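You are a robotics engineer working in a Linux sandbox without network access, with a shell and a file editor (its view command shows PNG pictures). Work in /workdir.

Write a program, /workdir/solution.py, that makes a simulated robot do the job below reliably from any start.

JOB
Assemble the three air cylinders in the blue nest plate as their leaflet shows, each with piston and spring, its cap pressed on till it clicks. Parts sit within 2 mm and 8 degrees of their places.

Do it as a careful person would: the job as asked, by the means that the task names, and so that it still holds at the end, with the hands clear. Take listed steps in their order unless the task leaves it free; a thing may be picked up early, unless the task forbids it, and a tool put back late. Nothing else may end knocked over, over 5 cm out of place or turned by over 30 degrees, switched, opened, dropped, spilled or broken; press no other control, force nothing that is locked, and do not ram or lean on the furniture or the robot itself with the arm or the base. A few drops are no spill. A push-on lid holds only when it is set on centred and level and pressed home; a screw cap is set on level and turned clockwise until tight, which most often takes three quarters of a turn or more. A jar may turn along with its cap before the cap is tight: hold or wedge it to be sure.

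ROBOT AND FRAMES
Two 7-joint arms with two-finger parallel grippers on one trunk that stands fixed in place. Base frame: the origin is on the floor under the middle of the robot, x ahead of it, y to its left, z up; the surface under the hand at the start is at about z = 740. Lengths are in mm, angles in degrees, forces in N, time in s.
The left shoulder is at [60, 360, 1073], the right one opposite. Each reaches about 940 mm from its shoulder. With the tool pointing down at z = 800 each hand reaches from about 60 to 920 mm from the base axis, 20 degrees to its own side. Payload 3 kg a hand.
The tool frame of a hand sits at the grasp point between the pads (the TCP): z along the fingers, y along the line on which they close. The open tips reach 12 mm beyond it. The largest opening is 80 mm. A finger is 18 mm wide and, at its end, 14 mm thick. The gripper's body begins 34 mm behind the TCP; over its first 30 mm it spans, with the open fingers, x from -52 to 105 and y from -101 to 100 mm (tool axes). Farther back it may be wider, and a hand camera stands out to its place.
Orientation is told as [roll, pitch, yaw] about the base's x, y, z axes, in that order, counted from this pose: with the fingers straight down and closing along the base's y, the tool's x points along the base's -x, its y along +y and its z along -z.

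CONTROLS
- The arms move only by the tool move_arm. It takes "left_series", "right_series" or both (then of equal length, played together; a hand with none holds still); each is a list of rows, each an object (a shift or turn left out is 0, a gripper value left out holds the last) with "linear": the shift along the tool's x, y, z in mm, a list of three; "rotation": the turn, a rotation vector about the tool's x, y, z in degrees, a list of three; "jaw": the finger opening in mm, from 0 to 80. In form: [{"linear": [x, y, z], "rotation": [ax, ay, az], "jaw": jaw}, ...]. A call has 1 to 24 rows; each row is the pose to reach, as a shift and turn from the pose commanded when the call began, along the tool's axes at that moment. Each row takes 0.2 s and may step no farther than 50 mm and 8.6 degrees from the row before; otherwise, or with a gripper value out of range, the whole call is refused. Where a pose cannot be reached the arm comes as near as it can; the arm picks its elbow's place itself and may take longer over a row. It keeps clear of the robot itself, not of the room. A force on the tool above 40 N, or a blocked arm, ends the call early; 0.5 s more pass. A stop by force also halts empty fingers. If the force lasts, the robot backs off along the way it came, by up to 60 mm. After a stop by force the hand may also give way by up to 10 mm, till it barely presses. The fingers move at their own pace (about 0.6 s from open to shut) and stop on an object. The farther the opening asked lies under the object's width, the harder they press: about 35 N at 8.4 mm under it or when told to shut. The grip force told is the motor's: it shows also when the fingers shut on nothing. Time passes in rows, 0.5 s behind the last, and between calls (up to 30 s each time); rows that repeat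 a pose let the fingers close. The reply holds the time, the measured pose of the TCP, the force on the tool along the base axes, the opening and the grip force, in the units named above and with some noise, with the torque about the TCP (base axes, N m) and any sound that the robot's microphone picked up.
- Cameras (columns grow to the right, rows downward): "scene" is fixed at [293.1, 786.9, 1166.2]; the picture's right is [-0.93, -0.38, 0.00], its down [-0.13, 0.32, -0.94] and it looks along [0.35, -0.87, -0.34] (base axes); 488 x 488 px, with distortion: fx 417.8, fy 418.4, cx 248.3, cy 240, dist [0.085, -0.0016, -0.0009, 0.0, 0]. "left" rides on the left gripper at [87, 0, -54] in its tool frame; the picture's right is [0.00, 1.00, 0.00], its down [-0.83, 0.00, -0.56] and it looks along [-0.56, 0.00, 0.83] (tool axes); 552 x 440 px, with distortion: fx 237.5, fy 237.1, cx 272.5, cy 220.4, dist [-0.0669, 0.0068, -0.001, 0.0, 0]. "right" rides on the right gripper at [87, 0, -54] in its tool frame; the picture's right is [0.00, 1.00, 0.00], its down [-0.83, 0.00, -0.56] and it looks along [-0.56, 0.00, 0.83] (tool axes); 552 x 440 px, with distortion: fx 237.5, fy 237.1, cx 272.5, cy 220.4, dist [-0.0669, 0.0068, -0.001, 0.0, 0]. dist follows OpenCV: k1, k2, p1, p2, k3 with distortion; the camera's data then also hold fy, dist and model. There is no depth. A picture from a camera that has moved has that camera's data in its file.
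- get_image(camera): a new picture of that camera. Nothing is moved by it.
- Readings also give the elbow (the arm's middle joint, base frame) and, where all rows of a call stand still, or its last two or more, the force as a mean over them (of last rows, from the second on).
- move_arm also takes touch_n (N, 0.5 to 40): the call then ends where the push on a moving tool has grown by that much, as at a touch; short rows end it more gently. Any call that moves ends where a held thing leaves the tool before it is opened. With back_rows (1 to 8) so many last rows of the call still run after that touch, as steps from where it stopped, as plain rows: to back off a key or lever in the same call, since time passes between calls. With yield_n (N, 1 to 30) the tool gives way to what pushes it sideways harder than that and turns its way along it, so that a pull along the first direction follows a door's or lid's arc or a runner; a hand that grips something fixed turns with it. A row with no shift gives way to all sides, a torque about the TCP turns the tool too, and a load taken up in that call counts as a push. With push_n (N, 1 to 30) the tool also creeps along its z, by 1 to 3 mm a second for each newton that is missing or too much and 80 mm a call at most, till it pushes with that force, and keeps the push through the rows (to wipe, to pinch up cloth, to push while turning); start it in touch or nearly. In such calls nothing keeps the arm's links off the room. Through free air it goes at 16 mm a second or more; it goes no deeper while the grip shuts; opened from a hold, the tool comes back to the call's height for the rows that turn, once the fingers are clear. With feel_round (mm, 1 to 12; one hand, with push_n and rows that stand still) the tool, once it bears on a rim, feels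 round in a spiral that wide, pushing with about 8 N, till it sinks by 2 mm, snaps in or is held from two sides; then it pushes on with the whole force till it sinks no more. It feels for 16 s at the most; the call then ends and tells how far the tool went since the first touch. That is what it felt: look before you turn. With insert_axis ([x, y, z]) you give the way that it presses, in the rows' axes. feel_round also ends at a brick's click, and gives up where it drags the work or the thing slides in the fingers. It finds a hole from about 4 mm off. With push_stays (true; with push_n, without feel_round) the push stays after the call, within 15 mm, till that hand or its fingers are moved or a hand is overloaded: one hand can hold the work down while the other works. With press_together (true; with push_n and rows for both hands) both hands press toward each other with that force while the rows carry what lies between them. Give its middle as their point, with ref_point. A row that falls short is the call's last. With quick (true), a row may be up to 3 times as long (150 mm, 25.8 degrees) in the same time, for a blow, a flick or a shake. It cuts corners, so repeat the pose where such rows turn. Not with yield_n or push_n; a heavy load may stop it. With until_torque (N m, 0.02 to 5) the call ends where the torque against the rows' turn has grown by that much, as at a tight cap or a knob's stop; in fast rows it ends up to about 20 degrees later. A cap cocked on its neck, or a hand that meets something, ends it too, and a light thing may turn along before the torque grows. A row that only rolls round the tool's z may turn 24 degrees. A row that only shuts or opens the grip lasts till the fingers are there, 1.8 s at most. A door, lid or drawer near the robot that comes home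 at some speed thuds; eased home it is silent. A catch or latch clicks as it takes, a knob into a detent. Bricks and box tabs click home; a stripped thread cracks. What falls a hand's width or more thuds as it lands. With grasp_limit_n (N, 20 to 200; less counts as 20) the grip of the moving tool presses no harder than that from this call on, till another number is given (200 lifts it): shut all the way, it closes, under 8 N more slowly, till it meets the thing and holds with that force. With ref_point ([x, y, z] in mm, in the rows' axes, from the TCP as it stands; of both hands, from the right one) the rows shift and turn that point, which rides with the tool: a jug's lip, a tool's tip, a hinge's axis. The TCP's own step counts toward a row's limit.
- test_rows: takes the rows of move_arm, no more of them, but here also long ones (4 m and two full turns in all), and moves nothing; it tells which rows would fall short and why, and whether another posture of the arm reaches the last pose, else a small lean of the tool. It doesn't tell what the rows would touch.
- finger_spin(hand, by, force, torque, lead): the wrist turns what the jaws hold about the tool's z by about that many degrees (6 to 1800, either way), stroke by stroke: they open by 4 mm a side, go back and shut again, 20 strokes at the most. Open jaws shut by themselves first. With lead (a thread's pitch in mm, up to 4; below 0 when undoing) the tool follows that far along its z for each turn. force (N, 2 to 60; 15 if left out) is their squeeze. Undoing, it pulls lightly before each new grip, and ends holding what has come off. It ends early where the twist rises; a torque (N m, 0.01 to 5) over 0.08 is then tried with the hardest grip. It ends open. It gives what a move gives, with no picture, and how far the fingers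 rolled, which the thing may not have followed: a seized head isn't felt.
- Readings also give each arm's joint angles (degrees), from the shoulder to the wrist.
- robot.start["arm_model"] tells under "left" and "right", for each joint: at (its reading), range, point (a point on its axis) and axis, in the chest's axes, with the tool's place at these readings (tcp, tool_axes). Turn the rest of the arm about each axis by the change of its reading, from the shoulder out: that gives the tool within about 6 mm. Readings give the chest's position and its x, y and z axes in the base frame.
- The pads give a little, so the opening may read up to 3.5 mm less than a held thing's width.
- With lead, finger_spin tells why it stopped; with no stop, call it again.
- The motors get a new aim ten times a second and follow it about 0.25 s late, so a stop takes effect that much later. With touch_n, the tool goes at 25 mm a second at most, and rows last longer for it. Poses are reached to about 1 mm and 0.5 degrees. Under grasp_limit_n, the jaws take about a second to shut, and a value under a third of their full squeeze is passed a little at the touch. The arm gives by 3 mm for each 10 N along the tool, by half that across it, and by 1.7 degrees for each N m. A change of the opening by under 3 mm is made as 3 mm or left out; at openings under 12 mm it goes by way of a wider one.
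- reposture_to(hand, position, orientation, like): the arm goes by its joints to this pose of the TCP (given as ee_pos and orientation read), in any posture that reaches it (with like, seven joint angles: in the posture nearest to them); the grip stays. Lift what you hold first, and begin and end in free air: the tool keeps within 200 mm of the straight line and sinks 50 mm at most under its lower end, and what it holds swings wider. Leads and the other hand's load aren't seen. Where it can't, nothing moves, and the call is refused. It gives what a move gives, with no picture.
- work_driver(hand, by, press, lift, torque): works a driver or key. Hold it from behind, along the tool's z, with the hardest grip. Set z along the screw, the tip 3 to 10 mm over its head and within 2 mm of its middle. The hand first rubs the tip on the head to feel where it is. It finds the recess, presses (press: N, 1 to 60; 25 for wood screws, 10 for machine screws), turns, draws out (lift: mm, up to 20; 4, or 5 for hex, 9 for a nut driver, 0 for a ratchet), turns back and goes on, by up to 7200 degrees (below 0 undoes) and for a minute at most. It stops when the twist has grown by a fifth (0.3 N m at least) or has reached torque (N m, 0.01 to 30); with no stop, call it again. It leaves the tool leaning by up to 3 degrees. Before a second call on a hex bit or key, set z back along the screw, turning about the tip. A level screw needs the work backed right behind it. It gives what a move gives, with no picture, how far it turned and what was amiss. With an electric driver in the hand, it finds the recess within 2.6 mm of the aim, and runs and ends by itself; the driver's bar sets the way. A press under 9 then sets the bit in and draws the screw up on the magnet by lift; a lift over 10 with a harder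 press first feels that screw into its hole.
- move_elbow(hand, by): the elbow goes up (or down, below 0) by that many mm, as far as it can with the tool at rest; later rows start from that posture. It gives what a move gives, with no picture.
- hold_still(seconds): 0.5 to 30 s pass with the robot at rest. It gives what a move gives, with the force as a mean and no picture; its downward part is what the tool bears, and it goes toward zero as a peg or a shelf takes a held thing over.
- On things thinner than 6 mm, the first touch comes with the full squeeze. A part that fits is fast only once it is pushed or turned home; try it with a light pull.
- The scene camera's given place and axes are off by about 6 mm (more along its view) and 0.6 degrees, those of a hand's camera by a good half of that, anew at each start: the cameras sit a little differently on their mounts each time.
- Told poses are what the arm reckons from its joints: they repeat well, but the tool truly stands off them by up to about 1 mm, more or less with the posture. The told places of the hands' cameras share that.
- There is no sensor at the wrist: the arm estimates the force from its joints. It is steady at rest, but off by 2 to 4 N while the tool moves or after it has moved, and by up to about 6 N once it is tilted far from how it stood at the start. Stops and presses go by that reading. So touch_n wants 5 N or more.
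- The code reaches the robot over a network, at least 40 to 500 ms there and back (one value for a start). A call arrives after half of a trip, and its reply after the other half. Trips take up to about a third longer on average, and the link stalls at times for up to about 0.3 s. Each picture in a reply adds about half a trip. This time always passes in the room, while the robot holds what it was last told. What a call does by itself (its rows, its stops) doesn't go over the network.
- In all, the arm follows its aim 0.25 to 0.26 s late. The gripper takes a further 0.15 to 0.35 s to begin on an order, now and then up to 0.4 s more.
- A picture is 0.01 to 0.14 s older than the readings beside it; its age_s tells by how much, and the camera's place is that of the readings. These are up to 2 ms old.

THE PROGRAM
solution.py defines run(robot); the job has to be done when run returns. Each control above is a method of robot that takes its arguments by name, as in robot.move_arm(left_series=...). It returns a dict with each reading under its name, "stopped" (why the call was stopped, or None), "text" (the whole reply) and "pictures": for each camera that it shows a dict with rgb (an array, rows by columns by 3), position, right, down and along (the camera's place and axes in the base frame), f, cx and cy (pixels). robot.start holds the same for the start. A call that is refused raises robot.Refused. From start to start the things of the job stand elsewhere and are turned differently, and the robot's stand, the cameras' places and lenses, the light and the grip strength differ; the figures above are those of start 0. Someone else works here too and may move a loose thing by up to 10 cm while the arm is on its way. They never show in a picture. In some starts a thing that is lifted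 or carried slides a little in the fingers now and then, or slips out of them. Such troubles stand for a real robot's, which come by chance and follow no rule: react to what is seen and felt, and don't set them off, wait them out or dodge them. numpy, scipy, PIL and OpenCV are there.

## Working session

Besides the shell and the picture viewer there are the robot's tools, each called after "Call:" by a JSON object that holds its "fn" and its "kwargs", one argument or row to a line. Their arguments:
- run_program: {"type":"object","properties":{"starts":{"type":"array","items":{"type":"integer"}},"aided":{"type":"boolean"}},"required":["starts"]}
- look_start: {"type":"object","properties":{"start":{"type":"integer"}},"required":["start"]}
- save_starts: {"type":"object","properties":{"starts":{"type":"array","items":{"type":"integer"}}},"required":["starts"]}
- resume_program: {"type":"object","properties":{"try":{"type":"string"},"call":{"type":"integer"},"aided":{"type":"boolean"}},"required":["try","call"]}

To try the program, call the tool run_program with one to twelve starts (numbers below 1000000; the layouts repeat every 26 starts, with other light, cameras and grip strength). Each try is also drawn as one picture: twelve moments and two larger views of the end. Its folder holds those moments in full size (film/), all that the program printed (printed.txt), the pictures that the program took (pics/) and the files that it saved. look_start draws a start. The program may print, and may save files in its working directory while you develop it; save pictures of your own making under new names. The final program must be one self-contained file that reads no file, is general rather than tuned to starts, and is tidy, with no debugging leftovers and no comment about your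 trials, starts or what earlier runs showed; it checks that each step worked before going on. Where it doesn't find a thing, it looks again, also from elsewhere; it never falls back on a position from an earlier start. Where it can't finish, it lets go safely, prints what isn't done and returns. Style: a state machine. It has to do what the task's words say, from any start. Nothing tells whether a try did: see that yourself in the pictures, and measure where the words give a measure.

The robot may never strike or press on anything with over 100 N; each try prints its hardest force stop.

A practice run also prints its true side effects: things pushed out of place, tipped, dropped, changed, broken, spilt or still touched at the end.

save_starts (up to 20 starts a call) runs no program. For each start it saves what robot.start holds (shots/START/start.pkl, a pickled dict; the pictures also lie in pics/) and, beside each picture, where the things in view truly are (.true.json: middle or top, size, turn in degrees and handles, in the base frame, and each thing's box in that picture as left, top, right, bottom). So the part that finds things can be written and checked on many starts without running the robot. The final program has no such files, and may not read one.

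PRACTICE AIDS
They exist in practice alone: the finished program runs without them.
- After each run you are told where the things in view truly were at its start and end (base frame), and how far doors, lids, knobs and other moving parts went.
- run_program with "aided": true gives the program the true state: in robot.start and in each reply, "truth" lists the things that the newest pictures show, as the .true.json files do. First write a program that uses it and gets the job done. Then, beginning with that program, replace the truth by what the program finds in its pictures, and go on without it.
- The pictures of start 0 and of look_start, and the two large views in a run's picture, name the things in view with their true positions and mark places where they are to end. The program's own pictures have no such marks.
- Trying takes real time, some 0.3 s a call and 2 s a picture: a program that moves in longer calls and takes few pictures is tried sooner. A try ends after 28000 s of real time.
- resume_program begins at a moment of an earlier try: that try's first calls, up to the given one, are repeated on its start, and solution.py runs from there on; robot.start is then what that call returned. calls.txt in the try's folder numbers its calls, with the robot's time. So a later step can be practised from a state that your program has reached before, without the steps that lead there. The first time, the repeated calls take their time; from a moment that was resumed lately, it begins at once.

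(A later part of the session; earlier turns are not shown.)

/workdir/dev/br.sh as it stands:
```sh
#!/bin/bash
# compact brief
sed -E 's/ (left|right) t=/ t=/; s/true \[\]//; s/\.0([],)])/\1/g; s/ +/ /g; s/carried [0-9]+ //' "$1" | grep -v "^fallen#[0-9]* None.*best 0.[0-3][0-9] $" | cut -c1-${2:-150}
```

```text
                                                                                                                                                                                                                                                                                                                                                                                                                
                                                                                                                                                                                                                                                                                                                                                                                                                
                                                                                                                                                                                                                                                                                                                                                                                                                
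                                                                                                                                                                                                                                                                                                                                                                                                                
                                                                                                                                                                                                                                                                                                                                                                                                                
[12] report left t=775   done 12 None

start 76: the program ran to its end; ended at 875 s after 454 calls; force stops 0; side effects: none; picture: runs/029_start76/film.png
truly, at the start (base frame, mm): blue nest plate middle [471.0, -88.0, 749.0], turned -100.0 degrees; red cylinder housing middle [644.0, 135.0, 752.0], turned 96.0 degrees; white piston middle [522.0, 154.0, 759.0], turned -113.0 degrees; return spring middle [701.0, 129.0, 746.0], turned 141.0 degrees; silver cylinder housing middle [576.0, 220.0, 752.0], turned 151.0 degrees; white piston middle [564.0, 5.0, 759.0], turned 132.0 degrees; return spring middle [705.0, -185.0, 746.0], turned 25.0 degrees; black cylinder housing middle [732.0, -40.0, 752.0], turned 176.0 degrees; small brass piston middle [528.0, -236.0, 759.0], turned 174.0 degrees; return spring middle [711.0, 267.0, 746.0], turned 95.0 degrees; blue end cap middle [801.0, -118.0, 746.0], turned -179.0 degrees; blue end cap middle [657.0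, -32.0, 746.0], turned 39.0 degrees; blue end cap middle [748.0, 75.0, 746.0], turned 48.0 degrees; solenoid coil middle [642.0, 406.0, 754.0], turned -85.0 degrees; yellow coil cap middle [698.0, 405.0, 747.0], turned 90.0 degrees; pressure gauge middle [763.0, 405.0, 764.0], turned -90.0 degrees
truly, at the end (base frame, mm): blue nest plate middle [410.0, -77.0, 749.0], turned -81.0 degrees; red cylinder housing middle [406.0, -15.0, 762.0], turned 70.0 degrees; white piston middle [406.0, -15.0, 772.0], turned -135.0 degrees; return spring middle [425.0, -138.0, 765.0], turned 106.0 degrees; silver cylinder housing middle [415.0, -77.0, 762.0], turned 115.0 degrees; white piston middle [415.0, -77.0, 772.0], turned 96.0 degrees; black cylinder housing middle [425.0, -137.0, 762.0], turned 153.0 degrees; small brass piston middle [425.0, -137.0, 772.0], turned -169.0 degrees; blue end cap middle [425.0, -137.0, 777.0], turned -145.0 degrees; blue end cap middle [406.0, -15.0, 777.0], turned 26.0 degrees; blue end cap middle [415.0, -77.0, 777.0], turned 21.0 degrees; brass thumb nut middle [578.0, 525.0, 747.0], turned 90.0 degrees; brass thumb nut middle [578.0, 465.0, 747.0], turned 90.0 degrees; solenoid coil middle [642.0, 526.0, 754.0], turned -82.0 degrees; solenoid coil middle [642.0, 464.0, 754.0], turned -102.0 degrees; solenoid coil middle [642.0, 406.0, 754.0], turned -85.0 degrees
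                                                      
                                                                                                                                                                                                                                                                                                                                                                                                                
                                                                                                                                                                                                                                                                                                                                                                                                                
                                                                                                                                                                                                                                                                                                                                                                                                                
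                                                                                                                                                                                                                                                                                                                                                                                                                
                                                                                                                                                                                                                                                                                                                                                                                                                
                                                                                                                                                                                                                                                                                                                                                                                                                
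[12] report right t=875   done 12 None

start 77: the program ran to its end; ended at 700 s after 446 calls; force stops 0; side effects: none; picture: runs/029_start77/film.png
truly, at the start (base frame, mm): blue nest plate middle [425.0, 172.0, 749.0], turned -121.0 degrees; red cylinder housing middle [614.0, -12.0, 752.0], turned -163.0 degrees; white piston middle [568.0, -83.0, 759.0], turned -91.0 degrees; return spring middle [599.0, -183.0, 746.0], turned -51.0 degrees; silver cylinder housing middle [562.0, 347.0, 752.0], turned -41.0 degrees; white piston middle [747.0, -105.0, 759.0], turned 26.0 degrees; return spring middle [550.0, 141.0, 746.0], turned 7.0 degrees; black cylinder housing middle [592.0, 157.0, 752.0], turned 179.0 degrees; small brass piston middle [675.0, -198.0, 759.0], turned 131.0 degrees; return spring middle [702.0, 77.0, 746.0], turned -32.0 degrees; blue end cap middle [646.0, 91.0, 746.0], turned 78.0 degrees; blue end cap middle [580.0, 70.0, 746.0], turned -20.0 degrees; blue end cap middle [507.0, 26.0, 746.0], turned -142.0 degrees; solenoid coil middle [592.0, 406.0, 754.0], turned -85.0 degrees; yellow coil cap middle [648.0, 405.0, 747.0], turned 90.0 degrees; pressure gauge middle [713.0, 405.0, 764.0], turned -90.0 degrees
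truly, at the end (base frame, mm): blue nest plate middle [425.0, 172.0, 749.0], turned -121.0 degrees; red cylinder housing middle [462.0, 222.0, 762.0], turned -158.0 degrees; silver cylinder housing middle [428.0, 170.0, 762.0], turned -26.0 degrees; white piston middle [428.0, 170.0, 772.0], turned 66.0 degrees; black cylinder housing middle [396.0, 116.0, 762.0], turned 115.0 degrees; small brass piston middle [397.0, 116.0, 772.0], turned 171.0 degrees; blue end cap middle [396.0, 116.0, 777.0], turned 27.0 degrees; blue end cap middle [428.0, 170.0, 777.0], turned 24.0 degrees; blue end cap middle [462.0, 222.0, 777.0], turned -64.0 degrees; solenoid coil middle [592.0, 406.0, 754.0], turned -85.0 degrees; brass thumb nut middle [528.0, 465.0, 747.0], turned 90.0 degrees; solenoid coil middle [592.0, 464.0, 754.0], turned -102.0 degrees; yellow coil cap middle [648.0, 405.0, 747.0], turned 90.0 degrees; brass thumb nut middle [528.0, 525.0, 747.0], turned 90.0 degrees; yellow coil cap middle [648.0, 465.0, 747.0], turned 90.0 degrees; pressure gauge middle [713.0, 405.0, 764.0], turned -90.0 degrees
                                                       
                                                                                                                                                                                                                                                                                                                                                                                                                
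                                                                                                                                                                                                                                                                                                                                                                                                                
                                                                                                                                                                                                                                                                                                                                                                                                                
                                                                                                                                                                                                                                                                                                                                                                                                                
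                                                                                                                                                                                                                                                                                                                                                                                                                
                                                                                                                                                                                                                                                                                                                                                                                                                
[12] report left t=700   done 12 None

start 78: the program ran to its end; ended at 732 s after 446 calls; force stops 0; side effects: none; picture: runs/029_start78/film.png
truly, at the start (base frame, mm): blue nest plate middle [646.0, -231.0, 749.0], turned -80.0 degrees; red cylinder housing middle [684.0, 152.0, 752.0], turned 7.0 degrees; white piston middle [741.0, 188.0, 759.0], turned -95.0 degrees; return spring middle [722.0, 23.0, 746.0], turned 34.0 degrees; silver cylinder housing middle [605.0, 121.0, 752.0], turned -64.0 degrees; white piston middle [745.0, -138.0, 759.0], turned -69.0 degrees; return spring middle [507.0, -54.0, 746.0], turned 155.0 degrees; black cylinder housing middle [619.0, 293.0, 752.0], turned 151.0 degrees; small brass piston middle [646.0, -50.0, 759.0], turned -3.0 degrees; return spring middle [642.0, 62.0, 746.0], turned -55.0 degrees; blue end cap middle [579.0, -39.0, 746.0], turned 163.0 degrees; blue end cap middle [727.0, -62.0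, 746.0], turned -36.0 degrees; blue end cap middle [580.0, 45.0, 746.0], turned -82.0 degrees; solenoid coil middle [642.0, 356.0, 754.0], turned -85.0 degrees; yellow coil cap middle [698.0, 355.0, 747.0], turned 90.0 degrees; brass thumb nut middle [578.0, 415.0, 747.0], turned 90.0 degrees
truly, at the end (base frame, mm): blue nest plate middle [646.0, -231.0, 749.0], turned -80.0 degrees; red cylinder housing middle [640.0, -170.0, 762.0], turned -14.0 degrees; white piston middle [652.0, -230.0, 772.0], turned -142.0 degrees; return spring middle [662.0, -290.0, 765.0], turned 11.0 degrees; silver cylinder housing middle [652.0, -230.0, 762.0], turned -53.0 degrees; white piston middle [640.0, -170.0, 772.0], turned -65.0 degrees; black cylinder housing middle [662.0, -291.0, 762.0], turned 51.0 degrees; small brass piston middle [662.0, -290.0, 772.0], turned -24.0 degrees; blue end cap middle [640.0, -170.0, 777.0], turned -169.0 degrees; blue end cap middle [662.0, -291.0, 777.0], turned -124.0 degrees; blue end cap middle [652.0, -230.0, 777.0], turned -68.0 degrees
                                                      
                                                                                                                                                                                                                                                                                                                                                                                                                
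                                                                                                                                                                                                                                                                                                                                                                                                                
                                                                                                                                                                                                                                                                                                                                                                                                                
                                                                                                                                                                                                                                                                                                                                                                                                                
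                                                                                                                                                                                                                                                                                                                                                                                                                
                                                                                                                                                                                                                                                                                                                                                                                                                
[12] report right t=732   done 12 None

start 79: the program ran to its end; ended at 767 s after 424 calls; force stops 0; side effects: none; picture: runs/029_start79/film.png
truly, at the start (base frame, mm): blue nest plate middle [427.0, -93.0, 749.0], turned -88.0 degrees; red cylinder housing middle [619.0, -46.0, 752.0], turned -104.0 degrees; white piston middle [695.0, -318.0, 759.0], turned 163.0 degrees; return spring middle [584.0, -291.0, 746.0], turned 27.0 degrees; silver cylinder housing middle [667.0, 245.0, 752.0], turned -111.0 degrees; white piston middle [663.0, 9.0, 759.0], turned -132.0 degrees; return spring middle [605.0, -209.0, 746.0], turned -28.0 degrees; black cylinder housing middle [519.0, 138.0, 752.0], turned -3.0 degrees; small brass piston middle [703.0, -228.0, 759.0], turned 138.0 degrees; return spring middle [400.0, -274.0, 746.0], turned -118.0 degrees; blue end cap middle [596.0, 51.0, 746.0], turned -39.0 degrees; blue end cap middle [736.0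, -79.0, 746.0], turned -84.0 degrees; blue end cap middle [631.0, -127.0, 746.0], turned 62.0 degrees; air cylinder leaflet middle [895.0, -8.0, 873.0], turned -87.0 degrees; solenoid coil middle [592.0, 356.0, 754.0], turned -85.0 degrees
truly, at the end (base frame, mm): blue nest plate middle [375.0, -45.0, 749.0], turned -93.0 degrees; red cylinder housing middle [383.0, 16.0, 762.0], turned -114.0 degrees; white piston middle [380.0, -46.0, 772.0], turned -155.0 degrees; return spring middle [376.0, -106.0, 765.0], turned 60.0 degrees; silver cylinder housing middle [380.0, -46.0, 762.0], turned -129.0 degrees; white piston middle [383.0, 16.0, 772.0], turned -148.0 degrees; return spring middle [380.0, -45.0, 765.0], turned -1.0 degrees; black cylinder housing middle [375.0, -107.0, 762.0], turned -32.0 degrees; small brass piston middle [376.0, -107.0, 772.0], turned 170.0 degrees; return spring middle [383.0, 16.0, 765.0], turned -54.0 degrees; blue end cap middle [380.0, -46.0, 777.0], turned -32.0 degrees; blue end cap middle [375.0, -107.0, 777.0], turned -67.0 degrees; blue end cap middle [383.0, 16.0, 777.0], turned 89.0 degrees; brass thumb nut middle [528.0, 475.0, 747.0], turned 90.0 degrees; brass thumb nut middle [528.0, 415.0, 747.0], turned 90.0 degrees; solenoid coil middle [592.0, 476.0, 754.0], turned -82.0 degrees
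                                                      
                                                                                                                                                                                                                                                                                                                                                                                                                
                                                                                                                                                                                                                                                                                                                                                                                                                
                                                                                                                                                                                                                                                                                                                                                                                                                
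                                                                                                                                                                                                                                                                                                                                                                                                                
                                                                                                                                                                                                                                                                                                                                                                                                                
                                                                                                                                                                                                                                                                                                                                                                                                                
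[12] report right t=766   done 12 None

start 80: the program ran to its end; ended at 964 s after 523 calls; force stops 0; side effects: none; picture: runs/029_start80/film.png
truly, at the start (base frame, mm): blue nest plate middle [659.0, 377.0, 749.0], turned -10.0 degrees; red cylinder housing middle [464.0, 139.0, 752.0], turned 179.0 degrees; white piston middle [380.0, 33.0, 759.0], turned -110.0 degrees; return spring middle [712.0, 10.0, 746.0], turned -60.0 degrees; silver cylinder housing middle [418.0, 300.0, 752.0], turned 115.0 degrees; white piston middle [580.0, -90.0, 759.0], turned 81.0 degrees; return spring middle [432.0, -137.0, 746.0], turned 55.0 degrees; black cylinder housing middle [697.0, 131.0, 752.0], turned -80.0 degrees; small brass piston middle [556.0, 67.0, 759.0], turned 100.0 degrees; return spring middle [530.0, -144.0, 746.0], turned -13.0 degrees; blue end cap middle [579.0, 188.0, 746.0], turned -11.0 degrees; blue end cap middle [380.0, 104.0, 746.0], turned 125.0 degrees; blue end cap middle [513.0, 8.0, 746.0], turned -63.0 degrees; solenoid coil middle [592.0, 505.0, 754.0], turned -85.0 degrees; yellow coil cap middle [648.0, 505.0, 747.0], turned 90.0 degrees; brass thumb nut middle [528.0, 565.0, 747.0], turned 90.0 degrees
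truly, at the end (base frame, mm): blue nest plate middle [659.0, 377.0, 749.0], turned -10.0 degrees; red cylinder housing middle [599.0, 393.0, 762.0], turned -179.0 degrees; silver cylinder housing middle [660.0, 382.0, 762.0], turned 128.0 degrees; black cylinder housing middle [722.0, 371.0, 762.0], turned -60.0 degrees; small brass piston middle [722.0, 371.0, 772.0], turned 131.0 degrees; blue end cap middle [660.0, 382.0, 777.0], turned 11.0 degrees; blue end cap middle [599.0, 393.0, 777.0], turned 168.0 degrees; blue end cap middle [722.0, 371.0, 777.0], turned -35.0 degrees; solenoid coil middle [592.0, 505.0, 754.0], turned -85.0 degrees; yellow coil cap middle [648.0, 505.0, 747.0], turned 90.0 degrees; pressure gauge middle [713.0, 505.0, 764.0], turned -90.0 degrees; solenoid coil middle [592.0, 564.0, 754.0], turned -102.0 degrees; yellow coil cap middle [648.0, 565.0, 747.0], turned 90.0 degrees; white silencer middle [713.0, 565.0, 768.0], turned 90.0 degrees; brass thumb nut middle [528.0, 565.0, 747.0], turned 90.0 degrees; drilled parts holder middle [713.0, 565.0, 748.0], turned -90.0 degrees
                                                       
                                                                                                                                                                                                                                                                                                                                                                                                                
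                                                                                                                                                                                                                                                                                                                                                                                                                
                                                                                                                                                                                                                                                                                                                                                                                                                
                                                                                                                                                                                                                                                                                                                                                                                                                
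                                                                                                                                                                                                                                                                                                                                                                                                                
                                                                                                                                                                                                                                                                                                                                                                                                                
[12] report left t=964   done 12 None

start 81: the program ran to its end; ended at 673 s after 423 calls; force stops 0; side effects: none; picture: runs/029_start81/film.png
truly, at the start (base frame, mm): blue nest plate middle [567.0, 78.0, 749.0], turned 176.0 degrees; red cylinder housing middle [564.0, 205.0, 752.0], turned 10.0 degrees; white piston middle [616.0, 170.0, 759.0], turned 34.0 degrees; return spring middle [769.0, 100.0, 746.0], turned -146.0 degrees; silver cylinder housing middle [763.0, 260.0, 752.0], turned -90.0 degrees; white piston middle [659.0, 205.0, 759.0], turned -53.0 degrees; return spring middle [535.0, -38.0, 746.0], turned 21.0 degrees; black cylinder housing middle [826.0, 325.0, 752.0], turned -7.0 degrees; small brass piston middle [700.0, 14.0, 759.0], turned 44.0 degrees; return spring middle [629.0, -68.0, 746.0], turned -136.0 degrees; blue end cap middle [765.0, 34.0, 746.0], turned 71.0 degrees; blue end cap middle [704.0, -107.0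, 746.0], turned 91.0 degrees; blue end cap middle [848.0, 122.0, 746.0], turned 48.0 degrees; solenoid coil middle [692.0, 455.0, 754.0], turned -85.0 degrees; brass thumb nut middle [628.0, 515.0, 747.0], turned 90.0 degrees; solenoid coil middle [692.0, 514.0, 754.0], turned -102.0 degrees
truly, at the end (base frame, mm): blue nest plate middle [567.0, 78.0, 749.0], turned 176.0 degrees; red cylinder housing middle [629.0, 69.0, 762.0], turned -12.0 degrees; silver cylinder housing middle [566.0, 73.0, 762.0], turned -110.0 degrees; white piston middle [566.0, 72.0, 772.0], turned -69.0 degrees; black cylinder housing middle [504.0, 77.0, 762.0], turned -36.0 degrees; small brass piston middle [504.0, 77.0, 772.0], turned 40.0 degrees; blue end cap middle [629.0, 69.0, 777.0], turned 69.0 degrees; blue end cap middle [566.0, 73.0, 777.0], turned 113.0 degrees; blue end cap middle [504.0, 77.0, 777.0], turned 33.0 degrees; solenoid coil middle [692.0, 455.0, 754.0], turned -85.0 degrees
                                                       
                                                                                                                                                                                                                                                                                                                                                                                                                
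                                                                                                                                                                                                                                                                                                                                                                                                                
                                                                                                                                                                                                                                                                                                                                                                                                                
                                                                                                                                                                                                                                                                                                                                                                                                                
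                                                                                                                                                                                                                                                                                                                                                                                                                
                                                                                                                                                                                                                                                                                                                                                                                                                
[12] report left t=673   done 12 None

start 83: the program ran to its end; ended at 665 s after 397 calls; force stops 0; side effects: none; picture: runs/029_start83/film.png
truly, at the start (base frame, mm): blue nest plate middle [578.0, 190.0, 749.0], turned -90.0 degrees; red cylinder housing middle [612.0, 404.0, 752.0], turned -70.0 degrees; white piston middle [384.0, 249.0, 759.0], turned 123.0 degrees; return spring middle [521.0, 33.0, 746.0], turned 128.0 degrees; silver cylinder housing middle [705.0, 206.0, 752.0], turned -88.0 degrees; white piston middle [700.0, 40.0, 759.0], turned 10.0 degrees; return spring middle [480.0, 273.0, 746.0], turned -117.0 degrees; black cylinder housing middle [383.0, 430.0, 752.0], turned 151.0 degrees; small brass piston middle [665.0, 257.0, 759.0], turned -38.0 degrees; return spring middle [448.0, 249.0, 746.0], turned 99.0 degrees; blue end cap middle [496.0, 109.0, 746.0], turned -138.0 degrees; blue end cap middle [693.0,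 350.0, 746.0], turned -88.0 degrees; blue end cap middle [623.0, -25.0, 746.0], turned -126.0 degrees; solenoid coil middle [592.0, 555.0, 754.0], turned -85.0 degrees; air cylinder leaflet middle [896.0, 126.0, 873.0], turned -90.0 degrees; badge box middle [958.0, -190.0, 765.0], turned -88.0 degrees
truly, at the end (base frame, mm): blue nest plate middle [578.0, 190.0, 749.0], turned -90.0 degrees; red cylinder housing middle [583.0, 252.0, 762.0], turned -87.0 degrees; white piston middle [583.0, 253.0, 772.0], turned 128.0 degrees; silver cylinder housing middle [583.0, 190.0, 762.0], turned -123.0 degrees; white piston middle [583.0, 191.0, 772.0], turned 19.0 degrees; black cylinder housing middle [583.0, 128.0, 762.0], turned 95.0 degrees; small brass piston middle [583.0, 129.0, 772.0], turned -52.0 degrees; blue end cap middle [583.0, 252.0, 777.0], turned -159.0 degrees; blue end cap middle [583.0, 190.0, 777.0], turned -135.0 degrees; blue end cap middle [583.0, 128.0, 777.0], turned -136.0 degrees; air cylinder leaflet middle [896.0, 126.0, 873.0], turned -90.0 degrees; solenoid coil middle [592.0, 555.0, 754.0], turned -85.0 degrees
                                                       
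                                                                                                                                                                                                                                                                                                                                                                                                                
                                                                                                                                                                                                                                                                                                                                                                                                                
                                                                                                                                                                                                                                                                                                                                                                                                                
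                                                                                                                                                                                                                                                                                                                                                                                                                
                                                                                                                                                                                                                                                                                                                                                                                                                
                                                                                                                                                                                                                                                                                                                                                                                                                
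[12] report left t=665   done 12 None

start 84: the program ran to its end; ended at 891 s after 519 calls; force stops 0; side effects: none; picture: runs/029_start84/film.png
truly, at the start (base frame, mm): blue nest plate middle [595.0, 211.0, 749.0], turned -73.0 degrees; red cylinder housing middle [538.0, -37.0, 752.0], turned 50.0 degrees; white piston middle [732.0, -65.0, 759.0], turned -149.0 degrees; return spring middle [559.0, -164.0, 746.0], turned 158.0 degrees; silver cylinder housing middle [823.0, 256.0, 752.0], turned 98.0 degrees; white piston middle [668.0, -167.0, 759.0], turned -57.0 degrees; return spring middle [699.0, 23.0, 746.0], turned 19.0 degrees; black cylinder housing middle [747.0, 142.0, 752.0], turned 48.0 degrees; small brass piston middle [503.0, 272.0, 759.0], turned 60.0 degrees; return spring middle [603.0, -130.0, 746.0], turned 101.0 degrees; blue end cap middle [645.0, 51.0, 746.0], turned 172.0 degrees; blue end cap middle [551.0, 43.0, 746.0], turned -39.0 degrees; blue end cap middle [638.0, -77.0, 746.0], turned 98.0 degrees; solenoid coil middle [642.0, 506.0, 754.0], turned -85.0 degrees; yellow coil cap middle [698.0, 505.0, 747.0], turned 90.0 degrees; pressure gauge middle [763.0, 505.0, 764.0], turned -90.0 degrees
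truly, at the end (base frame, mm): blue nest plate middle [595.0, 211.0, 749.0], turned -73.0 degrees; white piston middle [600.0, 213.0, 772.0], turned -123.0 degrees; silver cylinder housing middle [600.0, 213.0, 762.0], turned 80.0 degrees; black cylinder housing middle [619.0, 153.0, 762.0], turned 36.0 degrees; small brass piston middle [619.0, 153.0, 772.0], turned 51.0 degrees; blue end cap middle [600.0, 213.0, 777.0], turned 174.0 degrees; blue end cap middle [581.0, 272.0, 777.0], turned -6.0 degrees; blue end cap middle [619.0, 153.0, 777.0], turned 105.0 degrees; solenoid coil middle [642.0, 506.0, 754.0], turned -85.0 degrees; yellow coil cap middle [698.0, 505.0, 747.0], turned 90.0 degrees; pressure gauge middle [763.0, 505.0, 764.0], turned -90.0 degrees; brass thumb nut middle [578.0, 565.0, 747.0], turned 90.0 degrees; solenoid coil middle [642.0, 564.0, 754.0], turned -102.0 degrees; yellow coil cap middle [698.0, 565.0, 747.0], turned 90.0 degrees; air cylinder leaflet middle [961.0, 127.0, 873.0], turned -90.0 degrees; white silencer middle [763.0, 565.0, 768.0], turned 90.0 degrees
                                                       
                                                                                                                                                                                                                                                                                                                                                                                                                
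                                                                                                                                                                                                                                                                                                                                                                                                                
                                                                                                                                                                                                                                                                                                                                                                                                                
                                                                                                                                                                                                                                                                                                                                                                                                                
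                                                                                                                                                                                                                                                                                                                                                                                                                
                                                                                                                                                                                                                                                                                                                                                                                                                
[12] report left t=891   done 12 None

start 85: the program ran to its end; ended at 725 s after 400 calls; force stops 0; side effects: none; picture: runs/029_start85/film.png
truly, at the start (base frame, mm): blue nest plate middle [567.0, 121.0, 749.0], turned -113.0 degrees; red cylinder housing middle [566.0, -65.0, 752.0], turned -130.0 degrees; white piston middle [498.0, -109.0, 759.0], turned 27.0 degrees; return spring middle [678.0, -198.0, 746.0], turned -179.0 degrees; silver cylinder housing middle [494.0, 357.0, 752.0], turned 138.0 degrees; white piston middle [686.0, 66.0, 759.0], turned -122.0 degrees; return spring middle [704.0, 122.0, 746.0], turned 52.0 degrees; black cylinder housing middle [713.0, 176.0, 752.0], turned -122.0 degrees; small brass piston middle [649.0, -31.0, 759.0], turned 24.0 degrees; return spring middle [776.0, 7.0, 746.0], turned -92.0 degrees; blue end cap middle [774.0, 283.0, 746.0], turned -133.0 degrees; blue end cap middle [718.0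, -131.0, 746.0], turned -52.0 degrees; blue end cap middle [566.0, -162.0, 746.0], turned -12.0 degrees; solenoid coil middle [642.0, 455.0, 754.0], turned -85.0 degrees; brass thumb nut middle [578.0, 515.0, 747.0], turned 90.0 degrees; yellow coil cap middle [698.0, 455.0, 747.0], turned 90.0 degrees
truly, at the end (base frame, mm): blue nest plate middle [567.0, 121.0, 749.0], turned -113.0 degrees; red cylinder housing middle [597.0, 176.0, 762.0], turned -121.0 degrees; white piston middle [597.0, 176.0, 772.0], turned 41.0 degrees; silver cylinder housing middle [572.0, 119.0, 762.0], turned 93.0 degrees; white piston middle [572.0, 120.0, 772.0], turned -113.0 degrees; black cylinder housing middle [547.0, 62.0, 762.0], turned -158.0 degrees; small brass piston middle [547.0, 62.0, 772.0], turned 36.0 degrees; blue end cap middle [547.0, 62.0, 777.0], turned 162.0 degrees; blue end cap middle [572.0, 119.0, 777.0], turned -28.0 degrees; blue end cap middle [597.0, 176.0, 777.0], turned 11.0 degrees; solenoid coil middle [642.0, 455.0, 754.0], turned -85.0 degrees; yellow coil cap middle [698.0, 455.0, 747.0], turned 90.0 degrees; brass thumb nut middle [578.0, 515.0, 747.0], turned 90.0 degrees; pressure gauge middle [763.0, 455.0, 764.0], turned -90.0 degrees; solenoid coil middle [642.0, 514.0, 754.0], turned -102.0 degrees; air cylinder leaflet middle [952.0, 90.0, 873.0], turned -90.0 degrees
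                                                       
                                                                                                                                                                                                                                                                                                                                                                                                                
                                                                                                                                                                                                                                                                                                                                                                                                                
                                                                                                                                                                                                                                                                                                                                                                                                                
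                                                                                                                                                                                                                                                                                                                                                                                                                
                                                                                                                                                                                                                                                                                                                                                                                                                
                                                                                                                                                                                                                                                                                                                                                                                                                
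[12] report left t=725   done 12 None
```

```bash
cd /workdir && ls src dev && wc -l src/*.py && dev/br.sh runs/029_start74/brief.txt | tail -150
```

```text
dev:
ba.py
base.py
br.sh
build.sh
cam.py
data.py
endcheck.py
final_v1.py
inj1.py
inj2.py
inj3.py
inj4.py
inj5.py
inj6.py
lib.py
m1.py
mounts.pkl
sheet.py
t_blob.py
t_cal2.py
t_chk.py
t_chk2.py
t_close.py
t_coil.py
t_col.py
t_det.py
t_det2.py
t_disc.py
t_disc2.py
t_f4.py
t_f5.py
t_f6.py
t_f7.py
t_f8.py
t_f9.py
t_fall.py
t_fall2.py
t_fall3.py
t_find.py
t_g1.py
t_g2.py
t_hand.py
t_inhand.py
t_leaf.py
t_ly.py
t_mounts.py
t_neg.py
t_off.py
t_pl.py
t_plan.py
t_plan2.py
t_plate.py
t_plate2.py
t_seek.py
t_seek2.py
t_spr.py
t_st.py
t_st2.py
t_w.py
trace.py
x1.py
x2.py
x3.py
x4.py
x5.py

src:
a_head.py
b_view.py
c_plate.py
d_parts.py
e_hand.py
f_bench.py
g_job.py
   48 src/a_head.py
  212 src/b_view.py
  139 src/c_plate.py
  457 src/d_parts.py
  258 src/e_hand.py
  302 src/f_bench.py
  486 src/g_job.py
 1902 total
SLID#55 white
[3] set_down t=276
!! Slipped carry cap [619.4 -0.4 817.3] (this 198) stopped in row 6 (right hand): the held thing left the tool; the commanded pose is now the measured
[9] search t=523
fallen#94 cap [586.9 -14.1 778.6] tilt 29 bear 78 score 0.76 true [([587, -13, 779], 26, 146)]
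fallen#98 cap [587.3 -14. 778.7] tilt 29 bear 82 score 0.77 true [([587, -13, 779], 26, 146)]
[9] grasp t=596 yaw 82 lean -25
[9] set_down t=615
!! Slipped carry cap [630.5 57.2 818.6] (this 195) stopped in row 5 (left hand): the held thing left the tool; the commanded pose is now the measured 
[11] search t=747
[11] set_down t=910
[11] set_down t=1070
[11] set_down t=1230
!! Slipped carry cap [625.6 47.7 818.3] (this 279) stopped in row 10 (left hand): the held thing left the tool; the commanded pose is now the measured
[11] search t=1262
fallen#184 cap [607. 58.8 772.8] tilt 151 bear 131 score 0.74 true [([607, 59, 773], 150, 79), ([584, 27, 777], 0, 128)]
fallen#188 cap [607. 58.9 773.4] tilt 149 bear 129 score 0.72 true [([607, 59, 773], 150, 79)]
fallen#192 cap [606.7 58.7 772.9] tilt 150 bear 128 score 0.68 true [([581, -35, 777], 0, 112), ([607, 59, 773], 150, 79), ([584, 27, 777], 0, 128)]
fallen#196 cap [606.9 58.9 773. ] tilt 149 bear 129 score 0.72 true [([607, 59, 773], 150, 79)]
fallen#200 cap [606.7 59. 772.5] tilt 150 bear 128 score 0.66 true [([607, 59, 773], 150, 79), ([584, 27, 777], 0, 128)]
fallen#204 cap [607. 58.8 773. ] tilt 148 bear 130 score 0.71 true [([607, 59, 773], 150, 79)]
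fallen#208 None [582. -35.9] best 0.38 true [([581, -35, 777], 0, 112), ([584, 27, 777], 0, 128)]
[11] search_everywhere t=1446
UNWIND right [ 520.3 -142.6 884.6] [-92.8 -23. 119.9 134.2 32.3 38.2 -22.3]
-> [ 21.9 -8.5 1.8 144.9 0.5 43.5 -0.3]
fallen#256 cap [606.9 58.6 772.3] tilt 150 bear 129 score 0.74 true [([607, 59, 773], 150, 79), ([584, 27, 777], 0, 128)]
fallen#260 cap [607.1 58.6 772.5] tilt 149 bear 129 score 0.71 true [([607, 59, 773], 150, 79)]
fallen#264 cap [606.7 58.4 772.3] tilt 151 bear 128 score 0.69 true [([581, -35, 777], 0, 112), ([607, 59, 773], 150, 79), ([584, 27, 777], 0, 128)]
fallen#268 cap [606.8 58.8 772.3] tilt 149 bear 128 score 0.72 true [([607, 59, 773], 150, 79)]
fallen#284 cap [606.9 58.7 772.6] tilt 149 bear 127 score 0.68 true [([581, -35, 777], 0, 112), ([607, 59, 773], 150, 79), ([584, 27, 777], 0, 128)]
fallen#288 cap [606.9 58.6 773. ] tilt 150 bear 130 score 0.72 true [([607, 59, 773], 150, 79)]
fallen#292 cap [606.8 58.9 772.5] tilt 150 bear 129 score 0.66 true [([607, 59, 773], 150, 79), ([584, 27, 777], 0, 128)]
fallen#296 cap [606.9 58.8 773. ] tilt 149 bear 128 score 0.73 true [([607, 59, 773], 150, 79)]
fallen#300 None [582. -35.9] best 0.37 true [([581, -35, 777], 0, 112), ([584, 27, 777], 0, 128)]
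[11] search_everywhere t=1889
UNWIND right [ 330.2 -560.1 960.6] [-155. 58.2 114.5 159.9 -56.5 68.1 5.4]
-> [ 20.3 -8.5 3.5 144.7 0.5 43.9 -0.1]
UNWIND left [616.7 21.9 830.2] [ 161.6 -59.1 -120.4 99.5 -59.4 59.2 -45. ]
-> [ 23.9 -8.4 -0.2 144.8 -0.1 43.5 -0.2]
fallen#348 cap [606.9 58.7 772.5] tilt 152 bear 130 score 0.73 true [([607, 59, 773], 150, 79), ([584, 27, 777], 0, 128)]
fallen#352 cap [607.1 58.9 772.7] tilt 149 bear 129 score 0.72 true [([607, 59, 773], 150, 79)]
fallen#356 cap [606.9 58.5 773.2] tilt 152 bear 127 score 0.69 true [([581, -35, 777], 0, 112), ([607, 59, 773], 150, 79), ([584, 27, 777], 0, 128)]
fallen#360 cap [607.1 58.8 772.6] tilt 149 bear 129 score 0.72 true [([607, 59, 773], 150, 79)]
fallen#372 cap [607. 58.9 772.6] tilt 150 bear 127 score 0.67 true [([581, -35, 777], 0, 112), ([607, 59, 773], 150, 79), ([584, 27, 777], 0, 128)]
fallen#376 cap [606.9 58.8 773.1] tilt 149 bear 129 score 0.71 true [([607, 59, 773], 150, 79)]
fallen#380 cap [606.7 58.8 772.8] tilt 149 bear 129 score 0.67 true [([607, 59, 773], 150, 79), ([584, 27, 777], 0, 128)]
fallen#384 cap [607. 58.7 772.9] tilt 150 bear 128 score 0.72 true [([607, 59, 773], 150, 79)]
fallen#388 None [582. -35.9] best 0.37 true [([581, -35, 777], 0, 112), ([584, 27, 777], 0, 128)]
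[11] search_everywhere t=2297
carried 8614
```

```bash
cd /workdir && tail -60 runs/029_start74/printed.txt | cut -c1-220
```

```text
[11] choose right t=1889  
[11] search_everywhere right t=1889  
    UNWIND right [ 330.2 -560.1  960.6] [-155.    58.2  114.5  159.9  -56.5   68.1    5.4]
      -> [ 20.3  -8.5   3.5 144.7   0.5  43.9  -0.1]
    plate#340 [-1.1 -3.3  0. ] 0.29 support 0.49
    plate#340 [-0.6 -1.5 -0.6] 0.04 support 0.59
    plate#340 [-0.1 -0.7  0.3] -0.02 support 0.90
    plate#340 [-0.7 -0.2 -0.6] 0.03 support 0.60
    plate#340 [ 1.5  0.2 -0.8] -0.56 support 0.57
    plate#340 [0.4 0.1 0.3] -0.57 support 0.89
    plate#340 [ 0.3 -0.1  0.5] -0.18 support 0.78
    plate#340 [ 0.8 -0.8 -0.1] -0.23 support 0.58
    plate#340 [ 1.2 -1.9 -0.9] -0.60 support 0.50
    plate#340 [-0.8 -4.3 -0.2] 0.84 support 0.49
    plate#340 [-0.8 -3.  -0.2] 0.58 support 0.59
    plate#340 [-0.2 -0.7  0.3] 0.52 support 0.90
    plate#340 [-0.7 -0.2 -0.6] 0.57 support 0.60
    plate#340 [ 3.1  0.6 -0.7] -1.14 support 0.53
    plate#340 [0.3 0.1 0.3] -0.02 support 0.90
    plate#340 [ 0.3 -0.1  0.6] 0.37 support 0.78
    plate#340 [ 0.8 -0.8 -0. ] 0.32 support 0.58
    plate#340 [ 1.4 -1.9 -0.9] -0.14 support 0.52
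    parts spring(543,564)0.41 spring(641,564)0.31 lost {'cap': 1}
[11] seek_fallen right t=2012  
    fallen#344 None [491.3 -47.4] best 0.25 true []
[11] seek_fallen right t=2054  
    UNWIND left [616.7  21.9 830.2] [ 161.6  -59.1 -120.4   99.5  -59.4   59.2  -45. ]
      -> [ 23.9  -8.4  -0.2 144.8  -0.1  43.5  -0.2]
    fallen#348 cap [606.9  58.7 772.5] tilt 152 bear 130 score 0.73 true [([607.0, 59.0, 773.0], 150, 79.0), ([584.0, 27.0, 777.0], 0, 128.0)]
    fallen#352 cap [607.1  58.9 772.7] tilt 149 bear 129 score 0.72 true [([607.0, 59.0, 773.0], 150, 79.0)]
[11] seek_fallen left t=2110  
    fallen#356 cap [606.9  58.5 773.2] tilt 152 bear 127 score 0.69 true [([581.0, -35.0, 777.0], 0, 112.0), ([607.0, 59.0, 773.0], 150, 79.0), ([584.0, 27.0, 777.0], 0, 128.0)]
    fallen#360 cap [607.1  58.8 772.6] tilt 149 bear 129 score 0.72 true [([607.0, 59.0, 773.0], 150, 79.0)]
[11] seek_fallen left t=2154  
    fallen#364 None [828.9 125.1] best 0.00 true []
[11] seek_fallen left t=2169  
    fallen#368 None [694.7 274.5] best 0.00 true []
[11] seek_fallen left t=2187  
    fallen#372 cap [607.   58.9 772.6] tilt 150 bear 127 score 0.67 true [([581.0, -35.0, 777.0], 0, 112.0), ([607.0, 59.0, 773.0], 150, 79.0), ([584.0, 27.0, 777.0], 0, 128.0)]
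    fallen#376 cap [606.9  58.8 773.1] tilt 149 bear 129 score 0.71 true [([607.0, 59.0, 773.0], 150, 79.0)]
[11] seek_fallen left t=2232  
    fallen#380 cap [606.7  58.8 772.8] tilt 149 bear 129 score 0.67 true [([607.0, 59.0, 773.0], 150, 79.0), ([584.0, 27.0, 777.0], 0, 128.0)]
    fallen#384 cap [607.   58.7 772.9] tilt 150 bear 128 score 0.72 true [([607.0, 59.0, 773.0], 150, 79.0)]
[11] seek_fallen left t=2274  
    fallen#388 None [582.  -35.9] best 0.37 true [([581.0, -35.0, 777.0], 0, 112.0), ([584.0, 27.0, 777.0], 0, 128.0)]
[11] seek_fallen right t=2297  
[11] choose right t=2297  
[11] search_everywhere right t=2297  
[11] finish right t=2297  
[11] report right t=2308  
Stopped: a part could not be found. Not fitted: cap of the black cylinder.

                                                                                                                                                                                                                            
                                                                                                                                                                                                                            
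                                                                                                                                                                                                                            
                                                                                                                                                                                                                            
                                                                                                                                                                                                                            
                                                                                                                                                                                                                            
                                                                                                                                                                                                                            
[11] report right t=2308   done 11 a part could not be found
```

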